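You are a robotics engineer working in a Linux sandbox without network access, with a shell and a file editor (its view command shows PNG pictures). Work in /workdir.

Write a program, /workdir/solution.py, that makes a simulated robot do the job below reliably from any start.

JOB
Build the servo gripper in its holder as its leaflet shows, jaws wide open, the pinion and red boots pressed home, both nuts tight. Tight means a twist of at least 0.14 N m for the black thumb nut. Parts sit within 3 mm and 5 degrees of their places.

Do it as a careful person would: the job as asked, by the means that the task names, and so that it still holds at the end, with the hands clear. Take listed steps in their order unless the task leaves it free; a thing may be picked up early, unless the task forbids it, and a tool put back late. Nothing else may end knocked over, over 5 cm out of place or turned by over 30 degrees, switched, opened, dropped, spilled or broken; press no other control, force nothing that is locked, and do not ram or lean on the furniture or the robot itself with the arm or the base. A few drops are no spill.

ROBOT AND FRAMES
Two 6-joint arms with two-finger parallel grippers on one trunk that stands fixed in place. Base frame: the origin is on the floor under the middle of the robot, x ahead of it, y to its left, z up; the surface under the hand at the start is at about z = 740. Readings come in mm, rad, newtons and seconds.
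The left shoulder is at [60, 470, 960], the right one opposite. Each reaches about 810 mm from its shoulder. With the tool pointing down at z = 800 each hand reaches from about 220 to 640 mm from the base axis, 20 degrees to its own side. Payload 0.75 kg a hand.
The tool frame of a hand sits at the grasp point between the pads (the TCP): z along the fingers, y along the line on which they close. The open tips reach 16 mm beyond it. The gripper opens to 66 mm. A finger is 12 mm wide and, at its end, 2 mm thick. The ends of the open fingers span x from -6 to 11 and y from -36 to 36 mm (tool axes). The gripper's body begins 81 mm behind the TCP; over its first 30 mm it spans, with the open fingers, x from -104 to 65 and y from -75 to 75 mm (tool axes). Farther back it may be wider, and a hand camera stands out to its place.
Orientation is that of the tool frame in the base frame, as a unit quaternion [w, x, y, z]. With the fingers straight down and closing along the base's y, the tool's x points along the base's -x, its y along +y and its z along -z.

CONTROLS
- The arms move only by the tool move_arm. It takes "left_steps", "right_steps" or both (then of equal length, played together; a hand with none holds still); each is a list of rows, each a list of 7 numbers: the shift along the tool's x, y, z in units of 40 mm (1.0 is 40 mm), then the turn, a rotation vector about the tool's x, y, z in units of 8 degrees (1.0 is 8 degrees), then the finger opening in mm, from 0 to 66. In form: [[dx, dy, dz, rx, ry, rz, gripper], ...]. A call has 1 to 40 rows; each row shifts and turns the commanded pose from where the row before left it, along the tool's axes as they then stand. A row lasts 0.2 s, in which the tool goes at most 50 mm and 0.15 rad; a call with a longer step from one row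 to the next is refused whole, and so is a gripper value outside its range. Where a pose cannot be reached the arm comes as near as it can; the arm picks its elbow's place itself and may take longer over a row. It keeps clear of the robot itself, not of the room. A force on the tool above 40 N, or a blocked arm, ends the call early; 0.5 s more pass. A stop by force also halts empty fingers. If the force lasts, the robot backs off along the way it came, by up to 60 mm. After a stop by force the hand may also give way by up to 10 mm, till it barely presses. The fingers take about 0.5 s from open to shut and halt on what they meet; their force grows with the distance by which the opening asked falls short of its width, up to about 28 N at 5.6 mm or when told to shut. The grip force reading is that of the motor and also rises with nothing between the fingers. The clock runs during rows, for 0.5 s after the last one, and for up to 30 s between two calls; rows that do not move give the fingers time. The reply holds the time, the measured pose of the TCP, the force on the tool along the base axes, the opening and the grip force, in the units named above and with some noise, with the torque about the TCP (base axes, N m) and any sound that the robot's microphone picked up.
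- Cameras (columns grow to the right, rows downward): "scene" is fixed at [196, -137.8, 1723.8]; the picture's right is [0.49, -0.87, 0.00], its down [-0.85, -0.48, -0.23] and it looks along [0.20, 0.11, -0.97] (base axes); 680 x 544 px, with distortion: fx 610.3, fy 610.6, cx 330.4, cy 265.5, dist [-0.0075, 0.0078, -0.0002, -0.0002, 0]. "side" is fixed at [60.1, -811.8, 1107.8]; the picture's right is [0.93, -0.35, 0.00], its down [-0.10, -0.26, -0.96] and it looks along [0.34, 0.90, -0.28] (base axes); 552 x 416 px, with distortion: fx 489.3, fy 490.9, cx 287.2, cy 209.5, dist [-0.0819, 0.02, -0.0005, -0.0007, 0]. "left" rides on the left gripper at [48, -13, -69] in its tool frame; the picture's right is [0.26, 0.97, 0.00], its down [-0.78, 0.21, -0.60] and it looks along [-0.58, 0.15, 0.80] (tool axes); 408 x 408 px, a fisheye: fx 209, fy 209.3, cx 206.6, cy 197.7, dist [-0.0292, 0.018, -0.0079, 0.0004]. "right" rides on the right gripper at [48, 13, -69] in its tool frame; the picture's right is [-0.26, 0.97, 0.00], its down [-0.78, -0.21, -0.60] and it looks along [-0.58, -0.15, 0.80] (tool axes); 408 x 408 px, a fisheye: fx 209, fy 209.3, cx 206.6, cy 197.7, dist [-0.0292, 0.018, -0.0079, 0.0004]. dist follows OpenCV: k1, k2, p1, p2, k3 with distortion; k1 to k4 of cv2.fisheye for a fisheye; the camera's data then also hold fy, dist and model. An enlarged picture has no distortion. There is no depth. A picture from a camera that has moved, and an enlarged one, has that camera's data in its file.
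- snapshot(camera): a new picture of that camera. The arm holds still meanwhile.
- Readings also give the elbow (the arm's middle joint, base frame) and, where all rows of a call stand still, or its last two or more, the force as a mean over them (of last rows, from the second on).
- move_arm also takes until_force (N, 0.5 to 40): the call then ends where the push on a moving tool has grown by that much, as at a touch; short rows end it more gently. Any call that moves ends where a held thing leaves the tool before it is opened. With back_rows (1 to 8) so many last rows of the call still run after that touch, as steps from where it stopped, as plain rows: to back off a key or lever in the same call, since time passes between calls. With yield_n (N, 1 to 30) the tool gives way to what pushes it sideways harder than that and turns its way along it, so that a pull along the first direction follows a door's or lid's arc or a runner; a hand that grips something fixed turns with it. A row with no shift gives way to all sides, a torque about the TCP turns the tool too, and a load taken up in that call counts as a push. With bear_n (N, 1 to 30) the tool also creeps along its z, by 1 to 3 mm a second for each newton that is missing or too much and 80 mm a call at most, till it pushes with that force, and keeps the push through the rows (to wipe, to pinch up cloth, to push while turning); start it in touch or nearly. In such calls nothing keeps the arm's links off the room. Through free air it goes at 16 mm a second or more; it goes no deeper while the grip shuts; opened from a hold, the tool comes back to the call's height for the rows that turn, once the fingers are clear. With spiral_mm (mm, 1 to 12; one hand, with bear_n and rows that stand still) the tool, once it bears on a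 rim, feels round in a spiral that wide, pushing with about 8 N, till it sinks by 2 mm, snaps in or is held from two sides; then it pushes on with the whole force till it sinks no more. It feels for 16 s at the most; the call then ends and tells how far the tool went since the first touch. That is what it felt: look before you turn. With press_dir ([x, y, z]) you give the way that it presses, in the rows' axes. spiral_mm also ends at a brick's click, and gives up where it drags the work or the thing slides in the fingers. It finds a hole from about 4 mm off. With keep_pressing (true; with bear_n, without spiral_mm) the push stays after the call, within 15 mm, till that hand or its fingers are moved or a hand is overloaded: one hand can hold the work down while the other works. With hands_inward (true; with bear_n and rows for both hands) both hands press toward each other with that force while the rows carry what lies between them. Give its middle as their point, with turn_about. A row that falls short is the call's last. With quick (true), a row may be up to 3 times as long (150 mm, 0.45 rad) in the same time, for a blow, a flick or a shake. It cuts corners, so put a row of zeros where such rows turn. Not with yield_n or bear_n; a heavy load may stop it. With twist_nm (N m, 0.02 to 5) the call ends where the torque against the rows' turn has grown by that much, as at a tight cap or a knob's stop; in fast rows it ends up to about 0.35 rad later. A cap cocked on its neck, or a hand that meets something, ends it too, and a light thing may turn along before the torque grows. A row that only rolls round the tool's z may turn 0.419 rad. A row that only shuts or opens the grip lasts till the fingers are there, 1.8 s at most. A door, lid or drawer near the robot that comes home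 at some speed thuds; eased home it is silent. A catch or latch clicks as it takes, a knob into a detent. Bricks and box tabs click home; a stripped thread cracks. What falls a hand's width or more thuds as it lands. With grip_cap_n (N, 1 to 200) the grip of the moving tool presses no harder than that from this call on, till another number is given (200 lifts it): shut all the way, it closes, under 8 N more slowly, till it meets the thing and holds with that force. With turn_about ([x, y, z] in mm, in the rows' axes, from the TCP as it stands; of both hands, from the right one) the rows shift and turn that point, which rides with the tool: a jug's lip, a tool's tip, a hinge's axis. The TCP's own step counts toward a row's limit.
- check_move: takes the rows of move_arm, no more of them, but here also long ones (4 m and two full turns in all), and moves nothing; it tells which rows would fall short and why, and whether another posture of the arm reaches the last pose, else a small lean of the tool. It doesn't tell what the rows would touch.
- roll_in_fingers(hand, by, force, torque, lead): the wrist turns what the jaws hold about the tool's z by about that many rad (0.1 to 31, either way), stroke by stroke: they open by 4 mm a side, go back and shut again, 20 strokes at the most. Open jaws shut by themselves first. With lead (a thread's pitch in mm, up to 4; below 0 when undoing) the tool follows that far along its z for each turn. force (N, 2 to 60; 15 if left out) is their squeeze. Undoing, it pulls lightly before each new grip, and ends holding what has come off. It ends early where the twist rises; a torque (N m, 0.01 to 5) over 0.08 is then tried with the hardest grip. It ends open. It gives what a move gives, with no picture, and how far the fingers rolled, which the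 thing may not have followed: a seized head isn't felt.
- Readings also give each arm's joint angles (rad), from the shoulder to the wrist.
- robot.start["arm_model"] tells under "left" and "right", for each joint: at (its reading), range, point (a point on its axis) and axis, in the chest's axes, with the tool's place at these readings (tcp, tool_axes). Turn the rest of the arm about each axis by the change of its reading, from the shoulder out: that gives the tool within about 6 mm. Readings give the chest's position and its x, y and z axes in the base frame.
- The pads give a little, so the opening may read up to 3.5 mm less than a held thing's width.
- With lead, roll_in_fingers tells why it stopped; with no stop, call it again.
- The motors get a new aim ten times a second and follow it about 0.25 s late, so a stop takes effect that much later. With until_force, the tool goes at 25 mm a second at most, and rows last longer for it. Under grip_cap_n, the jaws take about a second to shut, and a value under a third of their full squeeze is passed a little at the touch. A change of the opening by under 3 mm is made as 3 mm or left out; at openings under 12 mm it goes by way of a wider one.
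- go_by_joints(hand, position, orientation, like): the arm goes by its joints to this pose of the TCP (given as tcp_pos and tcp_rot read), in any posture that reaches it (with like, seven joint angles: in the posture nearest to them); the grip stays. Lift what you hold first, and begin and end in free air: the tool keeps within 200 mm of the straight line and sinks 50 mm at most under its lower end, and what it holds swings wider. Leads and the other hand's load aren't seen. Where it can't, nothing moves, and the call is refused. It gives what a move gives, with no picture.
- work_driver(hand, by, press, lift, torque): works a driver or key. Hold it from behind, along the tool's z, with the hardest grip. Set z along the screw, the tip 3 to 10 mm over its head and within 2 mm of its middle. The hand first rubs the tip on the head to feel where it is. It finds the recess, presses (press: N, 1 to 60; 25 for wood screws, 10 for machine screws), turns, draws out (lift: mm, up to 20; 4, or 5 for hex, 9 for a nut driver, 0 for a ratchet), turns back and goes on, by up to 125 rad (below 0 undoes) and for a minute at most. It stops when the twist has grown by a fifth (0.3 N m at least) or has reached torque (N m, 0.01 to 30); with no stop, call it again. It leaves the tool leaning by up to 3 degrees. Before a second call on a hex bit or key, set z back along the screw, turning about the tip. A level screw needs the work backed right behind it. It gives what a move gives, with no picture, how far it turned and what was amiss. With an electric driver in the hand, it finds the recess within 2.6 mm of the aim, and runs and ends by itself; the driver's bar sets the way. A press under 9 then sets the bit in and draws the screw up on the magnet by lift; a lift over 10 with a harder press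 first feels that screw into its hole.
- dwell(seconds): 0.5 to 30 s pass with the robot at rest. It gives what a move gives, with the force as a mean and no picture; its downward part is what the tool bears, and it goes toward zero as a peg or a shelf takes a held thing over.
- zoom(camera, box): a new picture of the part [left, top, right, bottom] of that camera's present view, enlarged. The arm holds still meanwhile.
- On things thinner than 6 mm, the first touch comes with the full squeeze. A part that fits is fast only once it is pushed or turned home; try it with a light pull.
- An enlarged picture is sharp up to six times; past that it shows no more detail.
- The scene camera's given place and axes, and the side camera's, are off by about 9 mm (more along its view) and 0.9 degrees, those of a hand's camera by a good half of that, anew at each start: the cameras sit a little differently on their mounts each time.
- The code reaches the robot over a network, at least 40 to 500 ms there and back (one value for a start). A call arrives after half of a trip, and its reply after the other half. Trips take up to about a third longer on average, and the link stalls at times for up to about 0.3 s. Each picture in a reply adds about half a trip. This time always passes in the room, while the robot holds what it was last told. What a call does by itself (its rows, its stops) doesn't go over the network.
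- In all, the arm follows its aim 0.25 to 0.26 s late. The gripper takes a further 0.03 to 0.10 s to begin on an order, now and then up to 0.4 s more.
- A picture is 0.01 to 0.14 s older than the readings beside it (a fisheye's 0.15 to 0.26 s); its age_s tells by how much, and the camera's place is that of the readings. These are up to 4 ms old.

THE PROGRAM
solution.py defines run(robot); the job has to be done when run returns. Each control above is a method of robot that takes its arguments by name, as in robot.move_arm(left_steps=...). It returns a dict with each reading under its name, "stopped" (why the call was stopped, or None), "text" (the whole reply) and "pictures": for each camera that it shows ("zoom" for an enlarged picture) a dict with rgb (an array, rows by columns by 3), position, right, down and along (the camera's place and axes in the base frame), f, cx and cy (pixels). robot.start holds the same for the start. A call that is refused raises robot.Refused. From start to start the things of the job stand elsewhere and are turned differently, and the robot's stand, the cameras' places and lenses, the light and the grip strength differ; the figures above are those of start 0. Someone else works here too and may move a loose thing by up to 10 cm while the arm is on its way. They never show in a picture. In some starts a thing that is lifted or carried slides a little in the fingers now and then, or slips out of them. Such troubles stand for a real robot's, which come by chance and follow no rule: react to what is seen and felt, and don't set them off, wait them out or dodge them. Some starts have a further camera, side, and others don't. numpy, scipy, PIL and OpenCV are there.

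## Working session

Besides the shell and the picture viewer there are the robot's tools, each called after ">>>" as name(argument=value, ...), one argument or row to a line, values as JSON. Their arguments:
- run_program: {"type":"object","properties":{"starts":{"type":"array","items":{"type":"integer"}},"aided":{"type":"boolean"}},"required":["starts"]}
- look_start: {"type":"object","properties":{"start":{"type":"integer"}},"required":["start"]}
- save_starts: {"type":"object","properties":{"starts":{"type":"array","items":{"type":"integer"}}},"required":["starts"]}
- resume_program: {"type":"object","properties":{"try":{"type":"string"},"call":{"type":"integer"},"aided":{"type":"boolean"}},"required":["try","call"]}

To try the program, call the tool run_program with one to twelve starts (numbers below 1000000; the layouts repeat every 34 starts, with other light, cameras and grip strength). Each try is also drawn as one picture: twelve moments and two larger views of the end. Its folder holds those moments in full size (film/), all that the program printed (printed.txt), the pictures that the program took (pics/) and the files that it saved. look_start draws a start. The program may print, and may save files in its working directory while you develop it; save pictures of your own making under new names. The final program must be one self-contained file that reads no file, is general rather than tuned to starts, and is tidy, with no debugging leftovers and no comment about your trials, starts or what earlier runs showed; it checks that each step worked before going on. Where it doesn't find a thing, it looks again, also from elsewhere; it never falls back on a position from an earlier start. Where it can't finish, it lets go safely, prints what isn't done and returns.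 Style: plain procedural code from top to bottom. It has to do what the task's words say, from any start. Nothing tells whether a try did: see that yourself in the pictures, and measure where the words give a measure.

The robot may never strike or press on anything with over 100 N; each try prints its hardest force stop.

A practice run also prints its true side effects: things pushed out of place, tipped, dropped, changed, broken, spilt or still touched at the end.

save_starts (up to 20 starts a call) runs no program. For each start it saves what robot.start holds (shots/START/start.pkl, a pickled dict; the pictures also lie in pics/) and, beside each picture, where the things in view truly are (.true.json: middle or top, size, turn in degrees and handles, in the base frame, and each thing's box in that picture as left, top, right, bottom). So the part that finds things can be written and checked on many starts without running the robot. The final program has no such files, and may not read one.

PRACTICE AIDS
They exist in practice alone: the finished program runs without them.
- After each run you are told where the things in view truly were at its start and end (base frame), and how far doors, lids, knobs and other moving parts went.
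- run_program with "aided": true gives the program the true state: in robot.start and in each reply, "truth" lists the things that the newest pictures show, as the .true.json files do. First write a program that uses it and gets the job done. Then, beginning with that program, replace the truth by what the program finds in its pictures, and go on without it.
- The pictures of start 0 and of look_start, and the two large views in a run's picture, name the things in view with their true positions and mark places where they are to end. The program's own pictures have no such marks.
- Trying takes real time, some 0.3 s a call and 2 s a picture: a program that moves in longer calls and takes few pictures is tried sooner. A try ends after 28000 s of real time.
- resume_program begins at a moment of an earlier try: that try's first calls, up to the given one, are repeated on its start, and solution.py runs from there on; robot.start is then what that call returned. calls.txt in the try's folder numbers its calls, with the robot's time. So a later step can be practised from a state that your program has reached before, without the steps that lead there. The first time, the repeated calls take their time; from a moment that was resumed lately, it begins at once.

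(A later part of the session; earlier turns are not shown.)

>>> run_program(
  starts=[35,40,46,48,69,74,80,82,87,71,77,84],
  aided=true,
)

```text
start 35: the program ran to its end; ended at 1443 s after 988 calls; force stops 0; side effects: none; picture: runs/035_start35/film.png
truly, at the start (base frame, mm): gripper servo middle [393.0, -128.0, 761.0], turned -44.0 degrees; guide plate middle [536.0, 136.0, 746.0], turned -98.0 degrees; gripper cover middle [528.0, -142.0, 744.0], turned -18.0 degrees; rack jaw middle [572.0, 13.0, 765.0], turned -103.0 degrees; rack jaw middle [288.0, 150.0, 765.0], turned -150.0 degrees; pinion middle [453.0, -147.0, 752.0], turned -161.0 degrees; finger boot middle [596.0, -90.0, 749.0], turned -62.0 degrees; black thumb nut middle [292.0, -197.0, 748.0], turned -3.0 degrees; finger boot middle [274.0, -40.0, 749.0], turned -42.0 degrees; black thumb nut middle [268.0, -138.0, 748.0], turned 146.0 degrees; yellow gear motor middle [405.0, -275.0, 751.0], turned -90.0 degrees; rover wheel middle [406.0, -355.0, 771.0], turned 0.0 degrees; battery middle [328.0, -275.0, 747.0], turned -86.0 degrees; gripper housing middle [485.0, -5.0, 778.0], turned -90.0 degrees; battery middle [286.0, -275.0, 747.0], turned -93.0 degrees; bumper middle [303.0, -385.0, 749.0], turned -96.0 degrees
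truly, at the end (base frame, mm): gripper servo middle [485.0, -15.0, 769.0], turned -90.0 degrees; guide plate middle [485.0, -5.0, 792.0], turned -89.0 degrees; gripper cover middle [484.0, -5.0, 802.0], turned -90.0 degrees; rack jaw middle [479.0, 11.0, 814.0], turned 91.0 degrees; rack jaw middle [491.0, -20.0, 814.0], turned -89.0 degrees; pinion middle [485.0, -5.0, 798.0], turned -59.0 degrees; finger boot middle [485.0, 36.0, 831.0], turned 91.0 degrees; black thumb nut middle [518.0, -5.0, 814.0], turned 124.0 degrees; finger boot middle [486.0, -45.0, 831.0], turned 91.0 degrees; black thumb nut middle [452.0, -5.0, 814.0], turned 55.0 degrees; spacer sleeve middle [310.0, -470.0, 754.0], turned 90.0 degrees; spacer sleeve middle [316.0, -520.0, 754.0], turned 90.0 degrees; bumper middle [303.0, -385.0, 749.0], turned -96.0 degrees; spacer sleeve middle [310.0, -570.0, 754.0], turned 90.0 degrees; rover wheel middle [406.0, -355.0, 771.0], turned 0.0 degrees; rover chassis middle [480.0, -520.0, 780.0], turned -90.0 degrees
The gripper is built.

start 40: the program ran to its end; ended at 1880 s after 991 calls; force stops 0; side effects: none; picture: runs/035_start40/film.png
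truly, at the start (base frame, mm): gripper servo middle [284.0, -4.0, 761.0], turned 27.0 degrees; guide plate middle [410.0, 127.0, 746.0], turned -15.0 degrees; gripper cover middle [375.0, 2.0, 744.0], turned -138.0 degrees; rack jaw middle [283.0, -114.0, 765.0], turned -113.0 degrees; rack jaw middle [290.0, 87.0, 765.0], turned -107.0 degrees; pinion middle [428.0, -101.0, 752.0], turned -39.0 degrees; finger boot middle [512.0, -130.0, 749.0], turned -58.0 degrees; black thumb nut middle [551.0, 89.0, 748.0], turned -120.0 degrees; finger boot middle [583.0, 14.0, 749.0], turned 71.0 degrees; black thumb nut middle [375.0, -84.0, 748.0], turned -36.0 degrees; yellow gear motor middle [405.0, -275.0, 751.0], turned -90.0 degrees; battery middle [328.0, -275.0, 747.0], turned -86.0 degrees; battery middle [286.0, -275.0, 747.0], turned -93.0 degrees; gripper housing middle [485.0, -5.0, 778.0], turned -90.0 degrees; rover wheel middle [406.0, -355.0, 771.0], turned 0.0 degrees; controller deck middle [546.0, -296.0, 750.0], turned -93.0 degrees
truly, at the end (base frame, mm): gripper servo middle [485.0, -15.0, 769.0], turned -90.0 degrees; guide plate middle [485.0, -5.0, 792.0], turned -89.0 degrees; gripper cover middle [484.0, -5.0, 802.0], turned -90.0 degrees; rack jaw middle [479.0, 11.0, 814.0], turned 91.0 degrees; rack jaw middle [492.0, -19.0, 814.0], turned -90.0 degrees; pinion middle [485.0, -5.0, 798.0], turned -106.0 degrees; finger boot middle [485.0, 36.0, 831.0], turned 91.0 degrees; black thumb nut middle [452.0, -5.0, 814.0], turned -70.0 degrees; finger boot middle [486.0, -44.0, 831.0], turned 90.0 degrees; black thumb nut middle [518.0, -5.0, 814.0], turned -25.0 degrees; spacer sleeve middle [310.0, -470.0, 754.0], turned 90.0 degrees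; spacer sleeve middle [316.0, -520.0, 754.0], turned 90.0 degrees; bumper middle [303.0, -385.0, 749.0], turned -96.0 degrees; spacer sleeve middle [310.0, -570.0, 754.0], turned 90.0 degrees; rover wheel middle [406.0, -355.0, 771.0], turned 0.0 degrees; rover chassis middle [480.0, -520.0, 780.0], turned -90.0 degrees
The gripper is built.

start 46: the program ran to its end; ended at 1399 s after 925 calls; force stops 0; side effects: none; picture: runs/035_start46/film.png
truly, at the start (base frame, mm): gripper servo middle [301.0, -257.0, 761.0], turned 148.0 degrees; guide plate middle [557.0, 80.0, 746.0], turned 78.0 degrees; gripper cover middle [529.0, -166.0, 744.0], turned -78.0 degrees; rack jaw middle [331.0, -4.0, 765.0], turned -85.0 degrees; rack jaw middle [452.0, 85.0, 765.0], turned 73.0 degrees; pinion middle [506.0, -251.0, 752.0], turned 106.0 degrees; finger boot middle [571.0, -255.0, 749.0], turned -108.0 degrees; black thumb nut middle [569.0, -37.0, 748.0], turned -123.0 degrees; finger boot middle [375.0, -113.0, 749.0], turned 109.0 degrees; black thumb nut middle [397.0, -43.0, 748.0], turned -88.0 degrees; yellow gear motor middle [405.0, -325.0, 751.0], turned -90.0 degrees; gripper housing middle [485.0, -55.0, 778.0], turned -90.0 degrees; rover wheel middle [406.0, -405.0, 771.0], turned 0.0 degrees; battery middle [328.0, -325.0, 747.0], turned -86.0 degrees; controller deck middle [546.0, -346.0, 750.0], turned -93.0 degrees; battery middle [286.0, -325.0, 747.0], turned -93.0 degrees
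truly, at the end (base frame, mm): gripper servo middle [486.0, -64.0, 769.0], turned -90.0 degrees; guide plate middle [486.0, -54.0, 792.0], turned 90.0 degrees; gripper cover middle [485.0, -55.0, 802.0], turned -90.0 degrees; rack jaw middle [492.0, -69.0, 814.0], turned -90.0 degrees; rack jaw middle [480.0, -39.0, 814.0], turned 90.0 degrees; pinion middle [486.0, -54.0, 798.0], turned 150.0 degrees; finger boot middle [486.0, -14.0, 831.0], turned 90.0 degrees; black thumb nut middle [452.0, -55.0, 814.0], turned 56.0 degrees; finger boot middle [486.0, -94.0, 831.0], turned -91.0 degrees; black thumb nut middle [518.0, -55.0, 814.0], turned -26.0 degrees; spacer sleeve middle [310.0, -520.0, 754.0], turned 90.0 degrees; bumper middle [303.0, -435.0, 749.0], turned -96.0 degrees; rover wheel middle [406.0, -405.0, 771.0], turned 0.0 degrees; spacer sleeve middle [316.0, -570.0, 754.0], turned 90.0 degrees; spacer sleeve middle [310.0, -620.0, 754.0], turned 90.0 degrees; battery middle [286.0, -325.0, 747.0], turned -93.0 degrees
The gripper is built.

start 48: the program ran to its end; ended at 1210 s after 845 calls; force stops 0; side effects: none; picture: runs/035_start48/film.png
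truly, at the start (base frame, mm): gripper servo middle [360.0, 112.0, 761.0], turned 131.0 degrees; guide plate middle [572.0, 236.0, 746.0], turned -72.0 degrees; gripper cover middle [314.0, -43.0, 744.0], turned -63.0 degrees; rack jaw middle [386.0, 210.0, 765.0], turned 66.0 degrees; rack jaw middle [309.0, 242.0, 765.0], turned -158.0 degrees; pinion middle [593.0, -17.0, 752.0], turned -53.0 degrees; finger boot middle [276.0, 82.0, 749.0], turned 151.0 degrees; black thumb nut middle [403.0, -60.0, 748.0], turned -95.0 degrees; finger boot middle [529.0, -28.0, 749.0], turned 174.0 degrees; black thumb nut middle [304.0, 183.0, 748.0], turned -126.0 degrees; battery middle [328.0, -175.0, 747.0], turned -86.0 degrees; battery middle [286.0, -175.0, 747.0], turned -93.0 degrees; yellow gear motor middle [405.0, -175.0, 751.0], turned -90.0 degrees; rover wheel middle [406.0, -255.0, 771.0], turned 0.0 degrees; gripper housing middle [485.0, 95.0, 778.0], turned -90.0 degrees; bumper middle [303.0, -285.0, 749.0], turned -96.0 degrees
truly, at the end (base frame, mm): gripper servo middle [485.0, 85.0, 769.0], turned -89.0 degrees; guide plate middle [485.0, 95.0, 792.0], turned -90.0 degrees; gripper cover middle [484.0, 95.0, 802.0], turned 90.0 degrees; rack jaw middle [491.0, 80.0, 814.0], turned -90.0 degrees; rack jaw middle [479.0, 110.0, 814.0], turned 90.0 degrees; pinion middle [485.0, 95.0, 798.0], turned -14.0 degrees; finger boot middle [485.0, 55.0, 831.0], turned 90.0 degrees; black thumb nut middle [452.0, 95.0, 814.0], turned -27.0 degrees; finger boot middle [485.0, 135.0, 831.0], turned 91.0 degrees; black thumb nut middle [518.0, 95.0, 814.0], turned 107.0 degrees; spacer sleeve middle [310.0, -470.0, 754.0], turned 90.0 degrees; spacer sleeve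 middle [316.0, -420.0, 754.0], turned 90.0 degrees; spacer sleeve middle [310.0, -370.0, 754.0], turned 90.0 degrees; rover chassis middle [480.0, -420.0, 780.0], turned -90.0 degrees; bumper middle [303.0, -285.0, 749.0], turned -96.0 degrees; rover wheel middle [406.0, -255.0, 771.0], turned 0.0 degrees
The gripper is built.

start 69: the program ran to its end; ended at 1750 s after 1049 calls; force stops 0; side effects: none; picture: runs/035_start69/film.png
truly, at the start (base frame, mm): gripper servo middle [393.0, -128.0, 761.0], turned -44.0 degrees; guide plate middle [536.0, 136.0, 746.0], turned -98.0 degrees; gripper cover middle [528.0, -142.0, 744.0], turned -18.0 degrees; rack jaw middle [572.0, 13.0, 765.0], turned -103.0 degrees; rack jaw middle [288.0, 150.0, 765.0], turned -150.0 degrees; pinion middle [453.0, -147.0, 752.0], turned -161.0 degrees; finger boot middle [596.0, -90.0, 749.0], turned -62.0 degrees; black thumb nut middle [292.0, -197.0, 748.0], turned -3.0 degrees; finger boot middle [274.0, -40.0, 749.0], turned -42.0 degrees; black thumb nut middle [268.0, -138.0, 748.0], turned 146.0 degrees; gripper housing middle [485.0, -5.0, 778.0], turned -90.0 degrees; battery middle [286.0, -275.0, 747.0], turned -93.0 degrees; battery middle [328.0, -275.0, 747.0], turned -86.0 degrees; yellow gear motor middle [405.0, -275.0, 751.0], turned -90.0 degrees; rover wheel middle [406.0, -355.0, 771.0], turned 0.0 degrees; leaflet middle [741.0, -34.0, 873.0], turned -89.0 degrees
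truly, at the end (base frame, mm): gripper servo middle [486.0, -14.0, 769.0], turned -90.0 degrees; guide plate middle [486.0, -5.0, 792.0], turned -90.0 degrees; gripper cover middle [485.0, -5.0, 802.0], turned 90.0 degrees; rack jaw middle [480.0, 11.0, 814.0], turned 91.0 degrees; rack jaw middle [492.0, -18.0, 814.0], turned -90.0 degrees; pinion middle [485.0, -4.0, 798.0], turned -74.0 degrees; finger boot middle [485.0, 36.0, 831.0], turned 91.0 degrees; black thumb nut middle [518.0, -5.0, 814.0], turned -154.0 degrees; finger boot middle [486.0, -43.0, 831.0], turned 90.0 degrees; black thumb nut middle [452.0, -5.0, 814.0], turned 97.0 degrees; spacer sleeve middle [310.0, -470.0, 754.0], turned 90.0 degrees; spacer sleeve middle [316.0, -520.0, 754.0], turned 90.0 degrees; bumper middle [303.0, -385.0, 749.0], turned -96.0 degrees; spacer sleeve middle [310.0, -570.0, 754.0], turned 90.0 degrees; rover wheel middle [406.0, -355.0, 771.0], turned 0.0 degrees; rover chassis middle [480.0, -520.0, 780.0], turned -90.0 degrees
The gripper is built.

start 74: the program ran to its end; ended at 1381 s after 970 calls; force stops 0; side effects: none; picture: runs/035_start74/film.png
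truly, at the start (base frame, mm): gripper servo middle [284.0, -4.0, 761.0], turned 27.0 degrees; guide plate middle [410.0, 127.0, 746.0], turned -15.0 degrees; gripper cover middle [375.0, 2.0, 744.0], turned -138.0 degrees; rack jaw middle [283.0, -114.0, 765.0], turned -113.0 degrees; rack jaw middle [290.0, 87.0, 765.0], turned -107.0 degrees; pinion middle [428.0, -101.0, 752.0], turned -39.0 degrees; finger boot middle [512.0, -130.0, 749.0], turned -58.0 degrees; black thumb nut middle [551.0, 89.0, 748.0], turned -120.0 degrees; finger boot middle [583.0, 14.0, 749.0], turned 71.0 degrees; black thumb nut middle [375.0, -84.0, 748.0], turned -36.0 degrees; gripper housing middle [485.0, -5.0, 778.0], turned -90.0 degrees; yellow gear motor middle [405.0, -275.0, 751.0], turned -90.0 degrees; battery middle [328.0, -275.0, 747.0], turned -86.0 degrees; battery middle [286.0, -275.0, 747.0], turned -93.0 degrees; rover wheel middle [406.0, -355.0, 771.0], turned 0.0 degrees; bumper middle [303.0, -385.0, 749.0], turned -96.0 degrees
truly, at the end (base frame, mm): gripper servo middle [485.0, -15.0, 769.0], turned -90.0 degrees; guide plate middle [485.0, -5.0, 792.0], turned -90.0 degrees; gripper cover middle [484.0, -5.0, 802.0], turned -91.0 degrees; rack jaw middle [479.0, 10.0, 814.0], turned 90.0 degrees; rack jaw middle [492.0, -20.0, 814.0], turned -90.0 degrees; pinion middle [485.0, -5.0, 798.0], turned -91.0 degrees; finger boot middle [485.0, 35.0, 831.0], turned 91.0 degrees; black thumb nut middle [452.0, -5.0, 814.0], turned -77.0 degrees; finger boot middle [486.0, -45.0, 831.0], turned 90.0 degrees; black thumb nut middle [518.0, -5.0, 814.0], turned -109.0 degrees; spacer sleeve middle [310.0, -470.0, 754.0], turned 90.0 degrees; spacer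 sleeve middle [316.0, -520.0, 754.0], turned 90.0 degrees; spacer sleeve middle [310.0, -570.0, 754.0], turned 90.0 degrees; bumper middle [303.0, -385.0, 749.0], turned -96.0 degrees; rover wheel middle [406.0, -355.0, 771.0], turned 0.0 degrees; rover chassis middle [480.0, -520.0, 780.0], turned -90.0 degrees
The gripper is built.

start 80: the program ran to its end; ended at 1326 s after 882 calls; force stops 0; side effects: none; picture: runs/035_start80/film.png
truly, at the start (base frame, mm): gripper servo middle [301.0, -257.0, 761.0], turned 148.0 degrees; guide plate middle [557.0, 80.0, 746.0], turned 78.0 degrees; gripper cover middle [529.0, -166.0, 744.0], turned -78.0 degrees; rack jaw middle [331.0, -4.0, 765.0], turned -85.0 degrees; rack jaw middle [452.0, 85.0, 765.0], turned 73.0 degrees; pinion middle [506.0, -251.0, 752.0], turned 106.0 degrees; finger boot middle [571.0, -255.0, 749.0], turned -108.0 degrees; black thumb nut middle [569.0, -37.0, 748.0], turned -123.0 degrees; finger boot middle [375.0, -113.0, 749.0], turned 109.0 degrees; black thumb nut middle [397.0, -43.0, 748.0], turned -88.0 degrees; gripper housing middle [485.0, -55.0, 778.0], turned -90.0 degrees; yellow gear motor middle [405.0, -325.0, 751.0], turned -90.0 degrees; battery middle [328.0, -325.0, 747.0], turned -86.0 degrees; rover wheel middle [406.0, -405.0, 771.0], turned 0.0 degrees; battery middle [286.0, -325.0, 747.0], turned -93.0 degrees; bumper middle [303.0, -435.0, 749.0], turned -96.0 degrees
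truly, at the end (base frame, mm): gripper servo middle [485.0, -65.0, 769.0], turned -90.0 degrees; guide plate middle [485.0, -54.0, 792.0], turned 90.0 degrees; gripper cover middle [484.0, -55.0, 802.0], turned -90.0 degrees; rack jaw middle [491.0, -69.0, 814.0], turned -90.0 degrees; rack jaw middle [479.0, -40.0, 814.0], turned 90.0 degrees; pinion middle [485.0, -55.0, 798.0], turned 150.0 degrees; finger boot middle [485.0, -15.0, 831.0], turned 89.0 degrees; black thumb nut middle [452.0, -55.0, 814.0], turned 47.0 degrees; finger boot middle [485.0, -94.0, 831.0], turned -90.0 degrees; black thumb nut middle [518.0, -55.0, 814.0], turned -62.0 degrees; bumper middle [303.0, -435.0, 749.0], turned -96.0 degrees; spacer sleeve middle [310.0, -520.0, 754.0], turned 90.0 degrees; rover wheel middle [406.0, -405.0, 771.0], turned 0.0 degrees; spacer sleeve middle [316.0, -570.0, 754.0], turned 90.0 degrees; spacer sleeve middle [310.0, -620.0, 754.0], turned 90.0 degrees; battery middle [286.0, -325.0, 747.0], turned -93.0 degrees
The gripper is built.

start 82: the program ran to its end; ended at 1439 s after 853 calls; force stops 0; side effects: none; picture: runs/035_start82/film.png
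truly, at the start (base frame, mm): gripper servo middle [360.0, 112.0, 761.0], turned 131.0 degrees; guide plate middle [572.0, 236.0, 746.0], turned -72.0 degrees; gripper cover middle [314.0, -43.0, 744.0], turned -63.0 degrees; rack jaw middle [386.0, 210.0, 765.0], turned 66.0 degrees; rack jaw middle [309.0, 242.0, 765.0], turned -158.0 degrees; pinion middle [593.0, -17.0, 752.0], turned -53.0 degrees; finger boot middle [276.0, 82.0, 749.0], turned 151.0 degrees; black thumb nut middle [403.0, -60.0, 748.0], turned -95.0 degrees; finger boot middle [529.0, -28.0, 749.0], turned 174.0 degrees; black thumb nut middle [304.0, 183.0, 748.0], turned -126.0 degrees; battery middle [328.0, -175.0, 747.0], turned -86.0 degrees; battery middle [286.0, -175.0, 747.0], turned -93.0 degrees; yellow gear motor middle [405.0, -175.0, 751.0], turned -90.0 degrees; gripper housing middle [485.0, 95.0, 778.0], turned -90.0 degrees; rover wheel middle [406.0, -255.0, 771.0], turned 0.0 degrees; bumper middle [303.0, -285.0, 749.0], turned -96.0 degrees
truly, at the end (base frame, mm): gripper servo middle [485.0, 84.0, 769.0], turned -90.0 degrees; guide plate middle [485.0, 95.0, 792.0], turned -90.0 degrees; gripper cover middle [484.0, 95.0, 802.0], turned 90.0 degrees; rack jaw middle [491.0, 80.0, 814.0], turned -90.0 degrees; rack jaw middle [479.0, 110.0, 814.0], turned 90.0 degrees; pinion middle [485.0, 94.0, 798.0], turned -14.0 degrees; finger boot middle [485.0, 55.0, 831.0], turned 90.0 degrees; black thumb nut middle [452.0, 95.0, 814.0], turned -40.0 degrees; finger boot middle [485.0, 135.0, 831.0], turned 91.0 degrees; black thumb nut middle [518.0, 95.0, 814.0], turned 106.0 degrees; spacer sleeve middle [310.0, -470.0, 754.0], turned 90.0 degrees; spacer sleeve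 middle [316.0, -420.0, 754.0], turned 90.0 degrees; spacer sleeve middle [310.0, -370.0, 754.0], turned 90.0 degrees; rover chassis middle [480.0, -420.0, 780.0], turned -90.0 degrees; bumper middle [303.0, -285.0, 749.0], turned -96.0 degrees; rover wheel middle [406.0, -255.0, 771.0], turned 0.0 degrees
The gripper is built.

start 87: the program ran to its end; ended at 1784 s after 1474 calls; force stops 0; side effects: none; picture: runs/035_start87/film.png
truly, at the start (base frame, mm): gripper servo middle [426.0, -51.0, 761.0], turned -155.0 degrees; guide plate middle [653.0, 136.0, 746.0], turned -76.0 degrees; gripper cover middle [514.0, -184.0, 744.0], turned -46.0 degrees; rack jaw middle [492.0, 122.0, 765.0], turned -114.0 degrees; rack jaw middle [433.0, 119.0, 765.0], turned -98.0 degrees; pinion middle [681.0, -106.0, 752.0], turned -152.0 degrees; finger boot middle [570.0, -104.0, 749.0], turned -153.0 degrees; black thumb nut middle [390.0, 12.0, 748.0], turned -119.0 degrees; finger boot middle [388.0, -182.0, 749.0], turned 49.0 degrees; black thumb nut middle [378.0, 163.0, 748.0], turned 36.0 degrees; battery middle [386.0, -275.0, 747.0], turned -93.0 degrees; battery middle [428.0, -275.0, 747.0], turned -86.0 degrees; yellow gear motor middle [505.0, -275.0, 751.0], turned -90.0 degrees; bumper middle [403.0, -385.0, 749.0], turned -96.0 degrees; rover wheel middle [506.0, -355.0, 771.0], turned 0.0 degrees; gripper housing middle [585.0, -5.0, 778.0], turned -90.0 degrees
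truly, at the end (base frame, mm): gripper servo middle [585.0, -15.0, 769.0], turned -90.0 degrees; guide plate middle [585.0, -5.0, 792.0], turned -90.0 degrees; gripper cover middle [584.0, -5.0, 802.0], turned -91.0 degrees; rack jaw middle [579.0, 9.0, 814.0], turned 90.0 degrees; rack jaw middle [590.0, -21.0, 814.0], turned -90.0 degrees; pinion middle [585.0, -5.0, 798.0], turned -136.0 degrees; finger boot middle [584.0, 34.0, 831.0], turned 90.0 degrees; black thumb nut middle [618.0, -5.0, 814.0], turned 158.0 degrees; finger boot middle [585.0, -46.0, 831.0], turned -90.0 degrees; black thumb nut middle [552.0, -5.0, 814.0], turned -82.0 degrees; spacer sleeve middle [410.0, -470.0, 754.0], turned 90.0 degrees; spacer sleeve middle [416.0, -520.0, 754.0], turned 90.0 degrees; bumper middle [403.0, -385.0, 749.0], turned -96.0 degrees; spacer sleeve middle [410.0, -570.0, 754.0], turned 90.0 degrees; rover wheel middle [506.0, -355.0, 771.0], turned 0.0 degrees; battery middle [386.0, -275.0, 747.0], turned -93.0 degrees
The gripper is built.

start 71: the program ran to its end; ended at 1370 s after 960 calls; force stops 0; side effects: none; picture: runs/035_start71/film.png
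truly, at the start (base frame, mm): gripper servo middle [372.0, 76.0, 761.0], turned -143.0 degrees; guide plate middle [597.0, -35.0, 746.0], turned -62.0 degrees; gripper cover middle [371.0, 242.0, 744.0], turned 56.0 degrees; rack jaw middle [595.0, 208.0, 765.0], turned -149.0 degrees; rack jaw middle [428.0, -77.0, 765.0], turned -157.0 degrees; pinion middle [314.0, -39.0, 752.0], turned -87.0 degrees; finger boot middle [421.0, 164.0, 749.0], turned -95.0 degrees; black thumb nut middle [304.0, 151.0, 748.0], turned -122.0 degrees; finger boot middle [513.0, 234.0, 749.0], turned 177.0 degrees; black thumb nut middle [452.0, 77.0, 748.0], turned 27.0 degrees; battery middle [336.0, -175.0, 747.0], turned -93.0 degrees; battery middle [378.0, -175.0, 747.0], turned -86.0 degrees; gripper housing middle [535.0, 95.0, 778.0], turned -90.0 degrees; yellow gear motor middle [455.0, -175.0, 751.0], turned -90.0 degrees; rover wheel middle [456.0, -255.0, 771.0], turned 0.0 degrees; bumper middle [353.0, -285.0, 749.0], turned -96.0 degrees
truly, at the end (base frame, mm): gripper servo middle [536.0, 84.0, 769.0], turned -90.0 degrees; guide plate middle [536.0, 95.0, 792.0], turned -90.0 degrees; gripper cover middle [535.0, 95.0, 802.0], turned -90.0 degrees; rack jaw middle [542.0, 79.0, 814.0], turned -90.0 degrees; rack jaw middle [530.0, 110.0, 814.0], turned 90.0 degrees; pinion middle [536.0, 94.0, 798.0], turned -75.0 degrees; finger boot middle [536.0, 54.0, 831.0], turned 90.0 degrees; black thumb nut middle [502.0, 95.0, 814.0], turned 36.0 degrees; finger boot middle [536.0, 135.0, 831.0], turned -89.0 degrees; black thumb nut middle [568.0, 95.0, 814.0], turned -126.0 degrees; spacer sleeve middle [360.0, -470.0, 754.0], turned 90.0 degrees; spacer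 sleeve middle [366.0, -420.0, 754.0], turned 90.0 degrees; spacer sleeve middle [360.0, -370.0, 754.0], turned 90.0 degrees; bumper middle [353.0, -285.0, 749.0], turned -96.0 degrees; rover chassis middle [530.0, -420.0, 780.0], turned -90.0 degrees; rover wheel middle [456.0, -255.0, 771.0], turned 0.0 degrees
The gripper is built.

start 77: the program ran to its end; ended at 1386 s after 906 calls; force stops 0; side effects: none; picture: runs/035_start77/film.png
truly, at the start (base frame, mm): gripper servo middle [579.0, -124.0, 761.0], turned -145.0 degrees; guide plate middle [544.0, 72.0, 746.0], turned 151.0 degrees; gripper cover middle [495.0, -210.0, 744.0], turned -172.0 degrees; rack jaw middle [375.0, -97.0, 765.0], turned -10.0 degrees; rack jaw middle [386.0, -223.0, 765.0], turned -54.0 degrees; pinion middle [279.0, 22.0, 752.0], turned 161.0 degrees; finger boot middle [350.0, -40.0, 749.0], turned -122.0 degrees; black thumb nut middle [302.0, -113.0, 748.0], turned 18.0 degrees; finger boot middle [337.0, 51.0, 749.0], turned 146.0 degrees; black thumb nut middle [255.0, -61.0, 748.0], turned 167.0 degrees; rover wheel middle [406.0, -405.0, 771.0], turned 0.0 degrees; yellow gear motor middle [405.0, -325.0, 751.0], turned -90.0 degrees; battery middle [328.0, -325.0, 747.0], turned -86.0 degrees; battery middle [286.0, -325.0, 747.0], turned -93.0 degrees; gripper housing middle [485.0, -55.0, 778.0], turned -90.0 degrees; bumper middle [303.0, -435.0, 749.0], turned -96.0 degrees
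truly, at the end (base frame, mm): gripper servo middle [485.0, -65.0, 769.0], turned -90.0 degrees; guide plate middle [485.0, -55.0, 792.0], turned 91.0 degrees; gripper cover middle [484.0, -55.0, 802.0], turned 90.0 degrees; rack jaw middle [491.0, -69.0, 814.0], turned -90.0 degrees; rack jaw middle [479.0, -39.0, 814.0], turned 91.0 degrees; pinion middle [485.0, -55.0, 798.0], turned 76.0 degrees; finger boot middle [486.0, -94.0, 831.0], turned 90.0 degrees; black thumb nut middle [518.0, -55.0, 814.0], turned 130.0 degrees; finger boot middle [485.0, -14.0, 833.0], turned 91.0 degrees; black thumb nut middle [452.0, -55.0, 814.0], turned 97.0 degrees; spacer sleeve middle [310.0, -520.0, 754.0], turned 90.0 degrees; bumper middle [303.0, -435.0, 749.0], turned -96.0 degrees; rover wheel middle [406.0, -405.0, 771.0], turned 0.0 degrees; spacer sleeve middle [316.0, -570.0, 754.0], turned 90.0 degrees; spacer sleeve middle [310.0, -620.0, 754.0], turned 90.0 degrees; battery middle [286.0, -325.0, 747.0], turned -93.0 degrees
The gripper is built.

start 84: the program ran to its end; ended at 1398 s after 909 calls; force stops 0; side effects: none; picture: runs/035_start84/film.png
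truly, at the start (base frame, mm): gripper servo middle [423.0, -5.0, 761.0], turned 169.0 degrees; guide plate middle [350.0, -173.0, 746.0], turned 14.0 degrees; gripper cover middle [543.0, -205.0, 744.0], turned 175.0 degrees; rack jaw middle [333.0, 43.0, 765.0], turned -29.0 degrees; rack jaw middle [461.0, -191.0, 765.0], turned 167.0 degrees; pinion middle [647.0, -167.0, 752.0], turned -160.0 degrees; finger boot middle [609.0, -259.0, 749.0], turned -62.0 degrees; black thumb nut middle [465.0, 53.0, 748.0], turned 105.0 degrees; finger boot middle [390.0, -86.0, 749.0], turned 79.0 degrees; black thumb nut middle [559.0, 98.0, 748.0], turned -64.0 degrees; rover wheel middle [456.0, -405.0, 771.0], turned 0.0 degrees; battery middle [378.0, -325.0, 747.0], turned -86.0 degrees; yellow gear motor middle [455.0, -325.0, 751.0], turned -90.0 degrees; battery middle [336.0, -325.0, 747.0], turned -93.0 degrees; bumper middle [353.0, -435.0, 749.0], turned -96.0 degrees; gripper housing middle [535.0, -55.0, 778.0], turned -90.0 degrees
truly, at the end (base frame, mm): gripper servo middle [535.0, -65.0, 769.0], turned -90.0 degrees; guide plate middle [535.0, -55.0, 792.0], turned -90.0 degrees; gripper cover middle [535.0, -54.0, 802.0], turned 90.0 degrees; rack jaw middle [529.0, -41.0, 814.0], turned 90.0 degrees; rack jaw middle [541.0, -70.0, 814.0], turned -90.0 degrees; pinion middle [535.0, -55.0, 798.0], turned -165.0 degrees; finger boot middle [535.0, -16.0, 831.0], turned -90.0 degrees; black thumb nut middle [568.0, -55.0, 814.0], turned 127.0 degrees; finger boot middle [535.0, -95.0, 831.0], turned -90.0 degrees; black thumb nut middle [502.0, -55.0, 814.0], turned -50.0 degrees; bumper middle [353.0, -435.0, 749.0], turned -96.0 degrees; spacer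 sleeve middle [360.0, -520.0, 754.0], turned 90.0 degrees; spacer sleeve middle [366.0, -570.0, 754.0], turned 90.0 degrees; rover wheel middle [456.0, -405.0, 771.0], turned 0.0 degrees; battery middle [336.0, -325.0, 747.0], turned -93.0 degrees; spacer sleeve middle [360.0, -620.0, 754.0], turned 90.0 degrees
The gripper is built.
```

```bash
cd /workdir && cp -r src src_035; grep -E "STEP|FAILED|SLIPPED|Error|NOT RED|on the post|pressed|pushed|built boot|jaw|TEXT" runs/035_start77/log.txt | cut -c1-220 | tail -42
```

```text
223 319 pressed 12 [0.2 -0.7 45.1] [-5.6 -5.9 15.1] ''
224 320 TEXT heard: snap
224 320 pressed 16 [0.3 -1.1 44.1] [-0.1 -0.3 18.7] 'snap'
232 326 STEP pinion [([486.0, -55.0, 798.0], 76.0, 0, [785.0, 810.0])] [([485.0, -55.0, 778.0], -90.0, 0, [744.0, 813.0])]
284 391 jaw 39.03018995051886 [([492.0, -69.0, 814.0], -89.0, 0, [789.0, 839.0]), ([386.0, -223.0, 765.0], -54.0, 0, [740.0, 790.0])] []
284 391 STEP rack [([492.0, -69.0, 814.0], -89.0, 0, [789.0, 839.0]), ([386.0, -223.0, 765.0], -54.0, 0, [740.0, 790.0])] []
328 447 jaw 39.9193634777459 [([492.0, -69.0, 814.0], -90.0, 0, [789.0, 839.0]), ([480.0, -40.0, 814.0], 90.0, 0, [789.0, 839.0])] []
328 447 STEP rack [([492.0, -69.0, 814.0], -90.0, 0, [789.0, 839.0]), ([480.0, -40.0, 814.0], 90.0, 0, [789.0, 839.0])] []
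341 464 TEXT stopped in row 6 (right hand): the held thing left the tool; the commanded pose is now the measured one
341 464 SLIPPED cover 0.0 [([495.0, -210.0, 744.0], -171.0, 0, [740.0, 748.0])]
399 547 STEP cover [([484.0, -56.0, 802.0], 90.0, 0, [798.0, 806.0])] [([485.0, -56.0, 778.0], -90.0, 0, [744.0, 813.0])]
562 852 STEP nut [([518.0, -55.0, 814.0], 105.0, 0, [806.0, 822.0]), ([255.0, -61.0, 748.0], 167.0, 0, [740.0, 756.0])] [([485.0, -55.0, 778.0], -91.0, 0, [744.0, 813.0])]
698 1113 STEP nut [([518.0, -55.0, 814.0], 129.0, 0, [806.0, 822.0]), ([452.0, -55.0, 814.0], 96.0, 0, [806.0, 822.0])] [([485.0, -55.0, 778.0], -91.0, 0, [744.0, 813.0])]
748 1184 BUILD FAILED boot held [([485.0, -88.0, 858.0], 90.0, 1, [845.0, 870.0]), ([337.0, 51.0, 749.0], 146.0, 90, [740.0, 759.0])]
809 1266 on the post True [-0.2 0. 0.5 -1.8 -1.3 -0. ] [([486.0, -90.0, 832.0], 90.0, 2, [820.0, 845.0]), ([337.0, 51.0, 749.0], 146.0, 90, [740.0, 759.0])]
810 1267 pressed 7 [34.9 -0.3 78.6] [9.9 6.7 12.9] ''
820 1275 built boot right found 0.74 n 157 [-0.1 -0.9 1.5 -0.3 1.1 -0.4]
823 1280 built boot right found 0.76 n 87 [0.5 -0.5 2.3 -0.4 -1.4 -0.2]
828 1286 pressed 10 [38.7 0.5 104.7] [0.4 -0.9 16.6] ''
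829 1287 TEXT heard: snap
829 1287 pressed 15 [38.8 1. 104.1] [2.4 2. 21.4] 'snap'
830 1288 pressed 20 [38.8 1.1 103.9] [0.3 -1. 28.5] 'snap'
833 1291 pushed -0.22200457770588855 'snap' [([486.0, -94.0, 831.0], 90.0, 0, [819.0, 843.0]), ([337.0, 51.0, 749.0], 146.0, 90, [740.0, 759.0])]
836 1298 built boot scene found 0.63 n 175 [-0.5 -0. 0.4 0.3 -0.2 -0.6]
836 1298 jaw 39.11985460635066 [([491.0, -69.0, 814.0], -90.0, 0, [789.0, 839.0]), ([479.0, -42.0, 814.0], 90.0, 0, [789.0, 839.0])] []
836 1298 STEP boot [([486.0, -94.0, 831.0], 90.0, 0, [819.0, 843.0]), ([337.0, 51.0, 749.0], 146.0, 90, [740.0, 759.0])] []
872 1348 on the post True [0.5 0.9 1. 0.1 -0.5 -0.1] [([486.0, -94.0, 831.0], 90.0, 0, [819.0, 843.0]), ([485.0, -17.0, 833.0], 91.0, 0, [820.0, 845.0])]
873 1350 pressed 7 [-37.8 1.1 79.4] [-1.9 1.4 10.4] ''
883 1357 built boot left found 0.66 n 157 [1.2 0.4 1.8 0.9 1.5 -0.3]
888 1368 built boot right found 0.81 n 77 [1.9 0.2 3.6 1. -2.4 0.3]
893 1374 TEXT heard: snap
894 1375 pressed 10 [-42.9 0.8 106.5] [-3.9 -3.5 14.1] 'snap'
895 1376 pressed 15 [-42.8 0.8 106.4] [-11. -9.1 17.9] 'snap'
896 1377 pressed 20 [-42.7 0.6 106.4] [-11. -10. 22.4] 'snap'
899 1380 pushed 1.393122279673321 'snap' [([486.0, -94.0, 831.0], 90.0, 0, [819.0, 843.0]), ([485.0, -14.0, 833.0], 91.0, 0, [820.0, 845.0])]
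902 1384 built boot scene found 0.67 n 157 [1.2 -0.2 0.5 -0. 0.3 -0.1]
902 1384 jaw 40.77938497962045 [([491.0, -69.0, 814.0], -90.0, 0, [789.0, 839.0]), ([479.0, -39.0, 814.0], 91.0, 0, [789.0, 839.0])] []
902 1384 STEP boot [([486.0, -94.0, 831.0], 90.0, 0, [819.0, 843.0]), ([485.0, -14.0, 833.0], 91.0, 0, [820.0, 845.0])] []
904 1384 built boot scene found 0.62 n 175 [-0. -0.1 0.4 0.3 -0.3 -0.6]
904 1384 jaw 39.10565504103786 [([491.0, -69.0, 814.0], -90.0, 0, [789.0, 839.0]), ([479.0, -39.0, 814.0], 91.0, 0, [789.0, 839.0])] []
906 1384 built boot scene found 0.67 n 157 [-0. -0.2 0.6 -0. 0.4 -0.2]
906 1384 jaw 40.73874992662197 [([491.0, -69.0, 814.0], -90.0, 0, [789.0, 839.0]), ([479.0, -39.0, 814.0], 91.0, 0, [789.0, 839.0])] []
```

```bash
cd /workdir && for s in 35 40 46 48 69 74 80 82 87 71 77 84; do echo "== $s"; grep -E "FAILED|SLIPPED|Error|NOT RED| pushed " runs/035_start$s/log.txt | cut -c1-70; done
```

```text
== 35
165 236 PICK FAILED pinion [([392.0, -104.0, 752.0], -160.0, 0, [740.0
885 1321 pushed -0.9825845381783438 'snap' [([596.0, -90.0, 749.0], -6
981 1437 pushed -0.573686510291509 'snap' [([485.0, 36.0, 831.0], 91.0
== 40
71 165 PICK FAILED boot [([512.0, -130.0, 749.0], -58.0, 90, [740.0, 7
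889 1711 pushed -0.3740990363681931 'snap' [([512.0, -130.0, 749.0], -
984 1869 pushed 0.3872845359657049 'snap' [([485.0, 36.0, 831.0], 91.0
== 46
783 1210 pushed -0.7225810262231107 'snap' [([571.0, -255.0, 749.0], -
881 1343 pushed -1.4082287843531276 'snap' [([486.0, -16.0, 831.0], 89
== 48
746 1096 pushed -0.2315566079329301 'snap' [([485.0, 54.0, 831.0], 90.
838 1204 pushed -0.21526779433622778 'snap' [([485.0, 55.0, 831.0], 90
== 69
942 1596 pushed -0.3984402177817401 'snap' [([596.0, -90.0, 749.0], -6
1042 1741 pushed -0.46657024734565766 'snap' [([485.0, 36.0, 831.0], 9
== 74
866 1262 pushed -0.5262660625793387 'snap' [([512.0, -130.0, 749.0], -
963 1374 pushed 0.07018566247859326 'snap' [([485.0, 35.0, 831.0], 91.
== 80
777 1195 pushed -1.020001155221621 'snap' [([571.0, -255.0, 749.0], -1
875 1319 pushed -1.2796327922327464 'snap' [([485.0, -15.0, 831.0], 89
== 82
111 196 PICK FAILED plate [([500.0, 234.0, 746.0], -73.0, 0, [740.0, 7
740 1269 pushed 0.08118295042334012 'snap' [([485.0, 55.0, 831.0], 90.
846 1432 pushed 0.15691545759864312 'snap' [([485.0, 55.0, 831.0], 90.
== 87
1357 1641 pushed -1.2541153814005384 'snap' [([570.0, -104.0, 749.0], 
1449 1749 pushed -1.3902133229609035 'snap' [([585.0, 35.0, 831.0], 90
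== 71
801 1175 pushed -0.2728348071183291 'snap' [([536.0, 55.0, 831.0], 90.
875 1265 pushed -103.60119110081928 '' [([536.0, 54.0, 831.0], 90.0, 0
877 1265 NOT RED
880 1270 NOT RED
883 1274 NOT RED
953 1364 pushed -0.46128008567006873 'snap' [([536.0, 54.0, 831.0], 90
== 77
341 464 SLIPPED cover 0.0 [([495.0, -210.0, 744.0], -171.0, 0, [740.0,
748 1184 BUILD FAILED boot held [([485.0, -88.0, 858.0], 90.0, 1, [845
833 1291 pushed -0.22200457770588855 'snap' [([486.0, -94.0, 831.0], 9
899 1380 pushed 1.393122279673321 'snap' [([486.0, -94.0, 831.0], 90.0
== 84
834 1309 pushed -0.7356116904832106 'snap' [([609.0, -259.0, 749.0], -
902 1391 pushed -1.0644065989889668 'snap' [([535.0, -16.0, 831.0], -9
```

```bash
cd /workdir && awk '$1>=836 && $1<=900' runs/035_start71/log.txt | cut -c1-230 | head -90
```

```text
836 1225 peck (0, 0) 3.5 [0.2 -0.7 -2.8 -0.8 0.5 -0.2] [0. -0. 4.]
837 1226 peck (0, 0) 6.0 [-0.3 -1. -5.7 -0.9 0.7 -0.2] [4. -2. 4.]
839 1226 in hand found 0.57 n 65 [0.1 -0. -0.5 -0.3 -0. -0.3]
840 1226 refine left found 0.48 n 235 surprise 0.4 [0.2 0.5 0.1 0.1 0. 0. ]
841 1227 slid [1. 1.5 13.6 -0.7 0.3 0.1] [-7. 4. 7.]
842 1228 slid [0.5 2.7 12.6 -0.8 0.3 -0. ] [-9. 6. 6.]
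843 1234 rubbed [-2.5 -0.6 5.3 -2.1 1. -0.3] [-3. 2. 3.]
844 1235 slid [-1.2 1.6 4.3 -1.7 0.6 -0.1] [-4. 3. 9.]
845 1235 in hand found 0.63 n 65 [-0.6 0.1 -0.8 -0.1 -0.5 0.6]
846 1235 refine left found 0.44 n 222 surprise 0.3 [0.1 0.2 -0. 0. 0. 0. ]
846 1235 on the post True [-2.3 1.4 4.9 -1.6 1.1 -0.8] [([536.0, 54.0, 831.0], 90.0, 0, [819.0, 843.0]), ([537.0, 136.0, 843.0], 89.0, 52, [828.0, 858.0])]
847 1236 pressed 7 [-41.4 1.3 74.2] [-7.7 4.9 4.9] ''
849 1238 opened out [-2.4 0.1 -1.3] [18. -9. -3.]
850 1239 opened out [-2.7 -0.5 -0.5] [18. -9. -2.]
852 1240 opened [0.4 -0.4 0. ] [-6. 3. -2.]
856 1243 refine left found 0.41 n 286 surprise 0.2 [0. 0.1 -0.1 0. 0. 0. ]
857 1243 built boot left found 0.60 n 96 [-1.9 -0.3 7.5 0.6 -0.1 -0.3]
859 1246 refine left found 0.49 n 275 surprise 0.1 [0.1 0.1 -0.1 -0. -0. -0. ]
860 1246 built boot left found 0.49 n 76 [-1.5 0.9 6.9 -2.5 1.6 -0.1]
861 1248 sink 20.821152361951857 [-0.9 0.8 -1.5] [-14. 9. -0.]
862 1249 sink 11.821152361951857 [-0.6 0.8 -0.7] [-10. 6. 1.]
863 1250 sink 6.821152361951857 [0.5 0.2 0.4] [-10. 7. 0.]
864 1250 sink 3.8211523619518566 [0.6 0.2 -1. ] [-9. 6. 1.]
865 1251 sink 0.8211523619518566 [-0.9 1.1 -3.1] [2. 0. 4.]
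866 1252 sink -2.1788476380481434 [-0.2 0.4 -1.9] [-2. 2. 3.]
867 1253 pressed 10 [-44.8 -5.5 88.2] [0.8 0.1 2.7] ''
868 1254 pressed 15 [-56. -6.9 75.4] [2.1 -0.2 5.6] ''
869 1256 pressed 20 [-65.4 -18. 44.3] [1.7 -1.3 3.5] ''
870 1257 pressed 24 [-78.1 -31.6 8.5] [1.5 -1.6 3.3] ''
871 1258 pressed 28 [-80.1 -33.9 0.7] [8.6 -5.6 28.6] ''
872 1259 pressed 31 [-80.2 -33.8 0.6] [-3.3 1.3 37.7] ''
875 1265 pushed -103.60119110081928 '' [([536.0, 54.0, 831.0], 90.0, 0, [819.0, 843.0]), ([477.0, 197.0, 751.0], 131.0, 90, [740.0, 763.0])]
876 1265 refine left found 0.53 n 304 surprise 0.6 [0.3 0.4 0.2 0. -0. 0.1]
877 1265 built boot left found 0.61 n 100 [11.6 -1.1 -3.7 -0.9 -1.5 -0.3]
877 1265 NOT RED
879 1270 refine left found 0.43 n 416 surprise 0.2 [-0. 0.3 0. 0. 0. -0.1]
880 1270 built boot left found 0.27 n 105 [-1.3 -0.7 -4.4 -4.1 0.1 0.2]
880 1270 NOT RED
882 1274 refine left found 0.50 n 425 surprise 0.6 [0.5 -0.1 0.2 0. -0. -0.1]
883 1274 built boot left found 0.20 n 156 [3.3 0.6 1.2 0.3 -0.6 -0.1]
883 1274 NOT RED
886 1278 refine scene found 0.53 n 488 surprise 0.3 [-0.1 0.2 0.1 -0. -0. 0. ]
886 1278 candidates boot [('0.58', array([481., 197.])), ('0.00', array([423., 138.])), ('0.00', array([484., 44.]))]
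887 1278 examine boot True [('1.96', array([487.1, 206.3, 754.4, 83.8, -38.3, -38.2])), ('1.75', array([469.3, 190.8, 754.1, 44.7, 98.4, 98. ])), ('1.64', array([477.9, 198. , 742. , 1. , 4.1, 130.8]))]
891 1289 cross boot 2 [('3.67', array([488.2, 206.3, 752.1, 85.2, -40. , -38.3])), ('3.23', array([479.7, 197.3, 739.4, -2. , 2.5, 129.9])), ('2.99', array([469.8, 190.2, 752. , 45.3, 98.2, 96.3]))] [([536.0, 54.0, 831.0], 90.0, 0
891 1289 quarters boot ['2.87', '1.44', '2.09', '1.75']
891 1289 fixtures 700.0 [array([208., -96.])]
893 1295 refine scene found 0.53 n 497 surprise 0.1 [-0. 0.1 0. -0. -0. 0. ]
894 1295 built rack scene found 0.73 n 208 [-8.4 0.8 0.7 0.1 -0. 0.1]
894 1295 plan boot part 0.0 seat 0.3 direct 3.9 best 3.9 left build at [0. 0. 15.] z [0. 0.77 -0.64] x [-0. 0.64 0.77] None
896 1301 refine left found 0.70 n 134 surprise 5.6 [-0.3 -0.4 -0.5 -0.6 0.5 0.9]
896 1301 part boot True [0. -0. 0. 0. 0. 0.9]
898 1303 sink 14 [-1. 1.1 -0.7] [-4. 4. 4.]
899 1304 sink 5 [0. 1. 0.9] [-7. 7. 4.]
900 1305 sink 0 [1. -0. -0.3] [-5. 6. 4.]
```

```bash
cd /workdir && cat t25.py; awk '$1>=872 && $1<=899' runs/035_start77/log.txt | cut -c1-200; sed -n '/^def press_down/,/^def /p' src/g_motion.py
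```

```text
import pickle,sys
C=pickle.load(open(f'runs/{sys.argv[1]}/rec.pkl','rb'))
name=sys.argv[2]
last=None
for i,(n,kw,r) in enumerate(C):
    if int(sys.argv[3])<=i<=int(sys.argv[4]):
        T=[(t['centre'],t['yaw'],t['tilt'],t['foot_top_z']) for t in r.get('truth',[]) if name in t['name']]
        if T and T!=last: print(i,n,T); last=T
872 1348 refine left found 0.49 n 135 surprise 0.9 [-0.1 0. 0.4 0.1 0. 0.1]
872 1348 on the post True [0.5 0.9 1. 0.1 -0.5 -0.1] [([486.0, -94.0, 831.0], 90.0, 0, [819.0, 843.0]), ([485.0, -17.0, 833.0], 91.0, 0, [820.0, 845.0])]
873 1350 pressed 7 [-37.8 1.1 79.4] [-1.9 1.4 10.4] ''
875 1351 opened out [-0.4 0.3 1.2] [4. -4. -3.]
876 1352 opened out [-1.6 -0.6 1.7] [8. -7. -8.]
878 1354 opened [0.1 0. -0.4] [-6. 3. -0.]
882 1357 refine left found 0.49 n 214 surprise 0.4 [-0. 0.2 0.6 -0. -0. 0. ]
883 1357 built boot left found 0.66 n 157 [1.2 0.4 1.8 0.9 1.5 -0.3]
886 1368 TRAVEL SHORT None (array([3.04, 4.09, 17.56]), array([0.03, -0.02, 0. ]))
887 1368 refine right found 0.52 n 113 surprise 0.4 [-0.7 -0.1 -0.1 -0. 0.1 -0. ]
888 1368 built boot right found 0.81 n 77 [1.9 0.2 3.6 1. -2.4 0.3]
889 1370 sink 17.544070259235692 [-1.3 -0.9 -0.3] [-8. -7. 0.]
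890 1371 sink 8.544070259235692 [-1. -1.2 2.1] [-14. -14. 0.]
891 1372 sink 3.544070259235692 [0.8 -0.3 1.4] [-9. -9. 1.]
892 1373 sink 0.5440702592356921 [0.1 -0.6 -1.6] [-13. -13. 1.]
893 1374 TEXT heard: snap
893 1374 sink -2.455929740764308 [-1. -1.3 -4.5] [-9. -10. 5.]
894 1375 pressed 10 [-42.9 0.8 106.5] [-3.9 -3.5 14.1] 'snap'
895 1376 pressed 15 [-42.8 0.8 106.4] [-11. -9.1 17.9] 'snap'
896 1377 pressed 20 [-42.7 0.6 106.4] [-11. -10. 22.4] 'snap'
899 1380 pushed 1.393122279673321 'snap' [([486.0, -94.0, 831.0], 90.0, 0, [819.0, 843.0]), ([485.0, -14.0, 833.0], 91.0, 0, [820.0, 845.0])]
def press_down(work, arm, newtons, point):
    """Press straight down where the hand is."""
    arm["bound"] = True
    lead = pressing_lead(arm, newtons, point)
    start, end = arm["joints"] + arm["slack"], arm["joints"] + lead + np.sign(lead) * FRICTION_BAND * [0, 1, 0, 0, 0, 0]
    return send(work, arm, [(start + end) / 2, end, end], arm["grip"])


def ease_off(work, arm):
```

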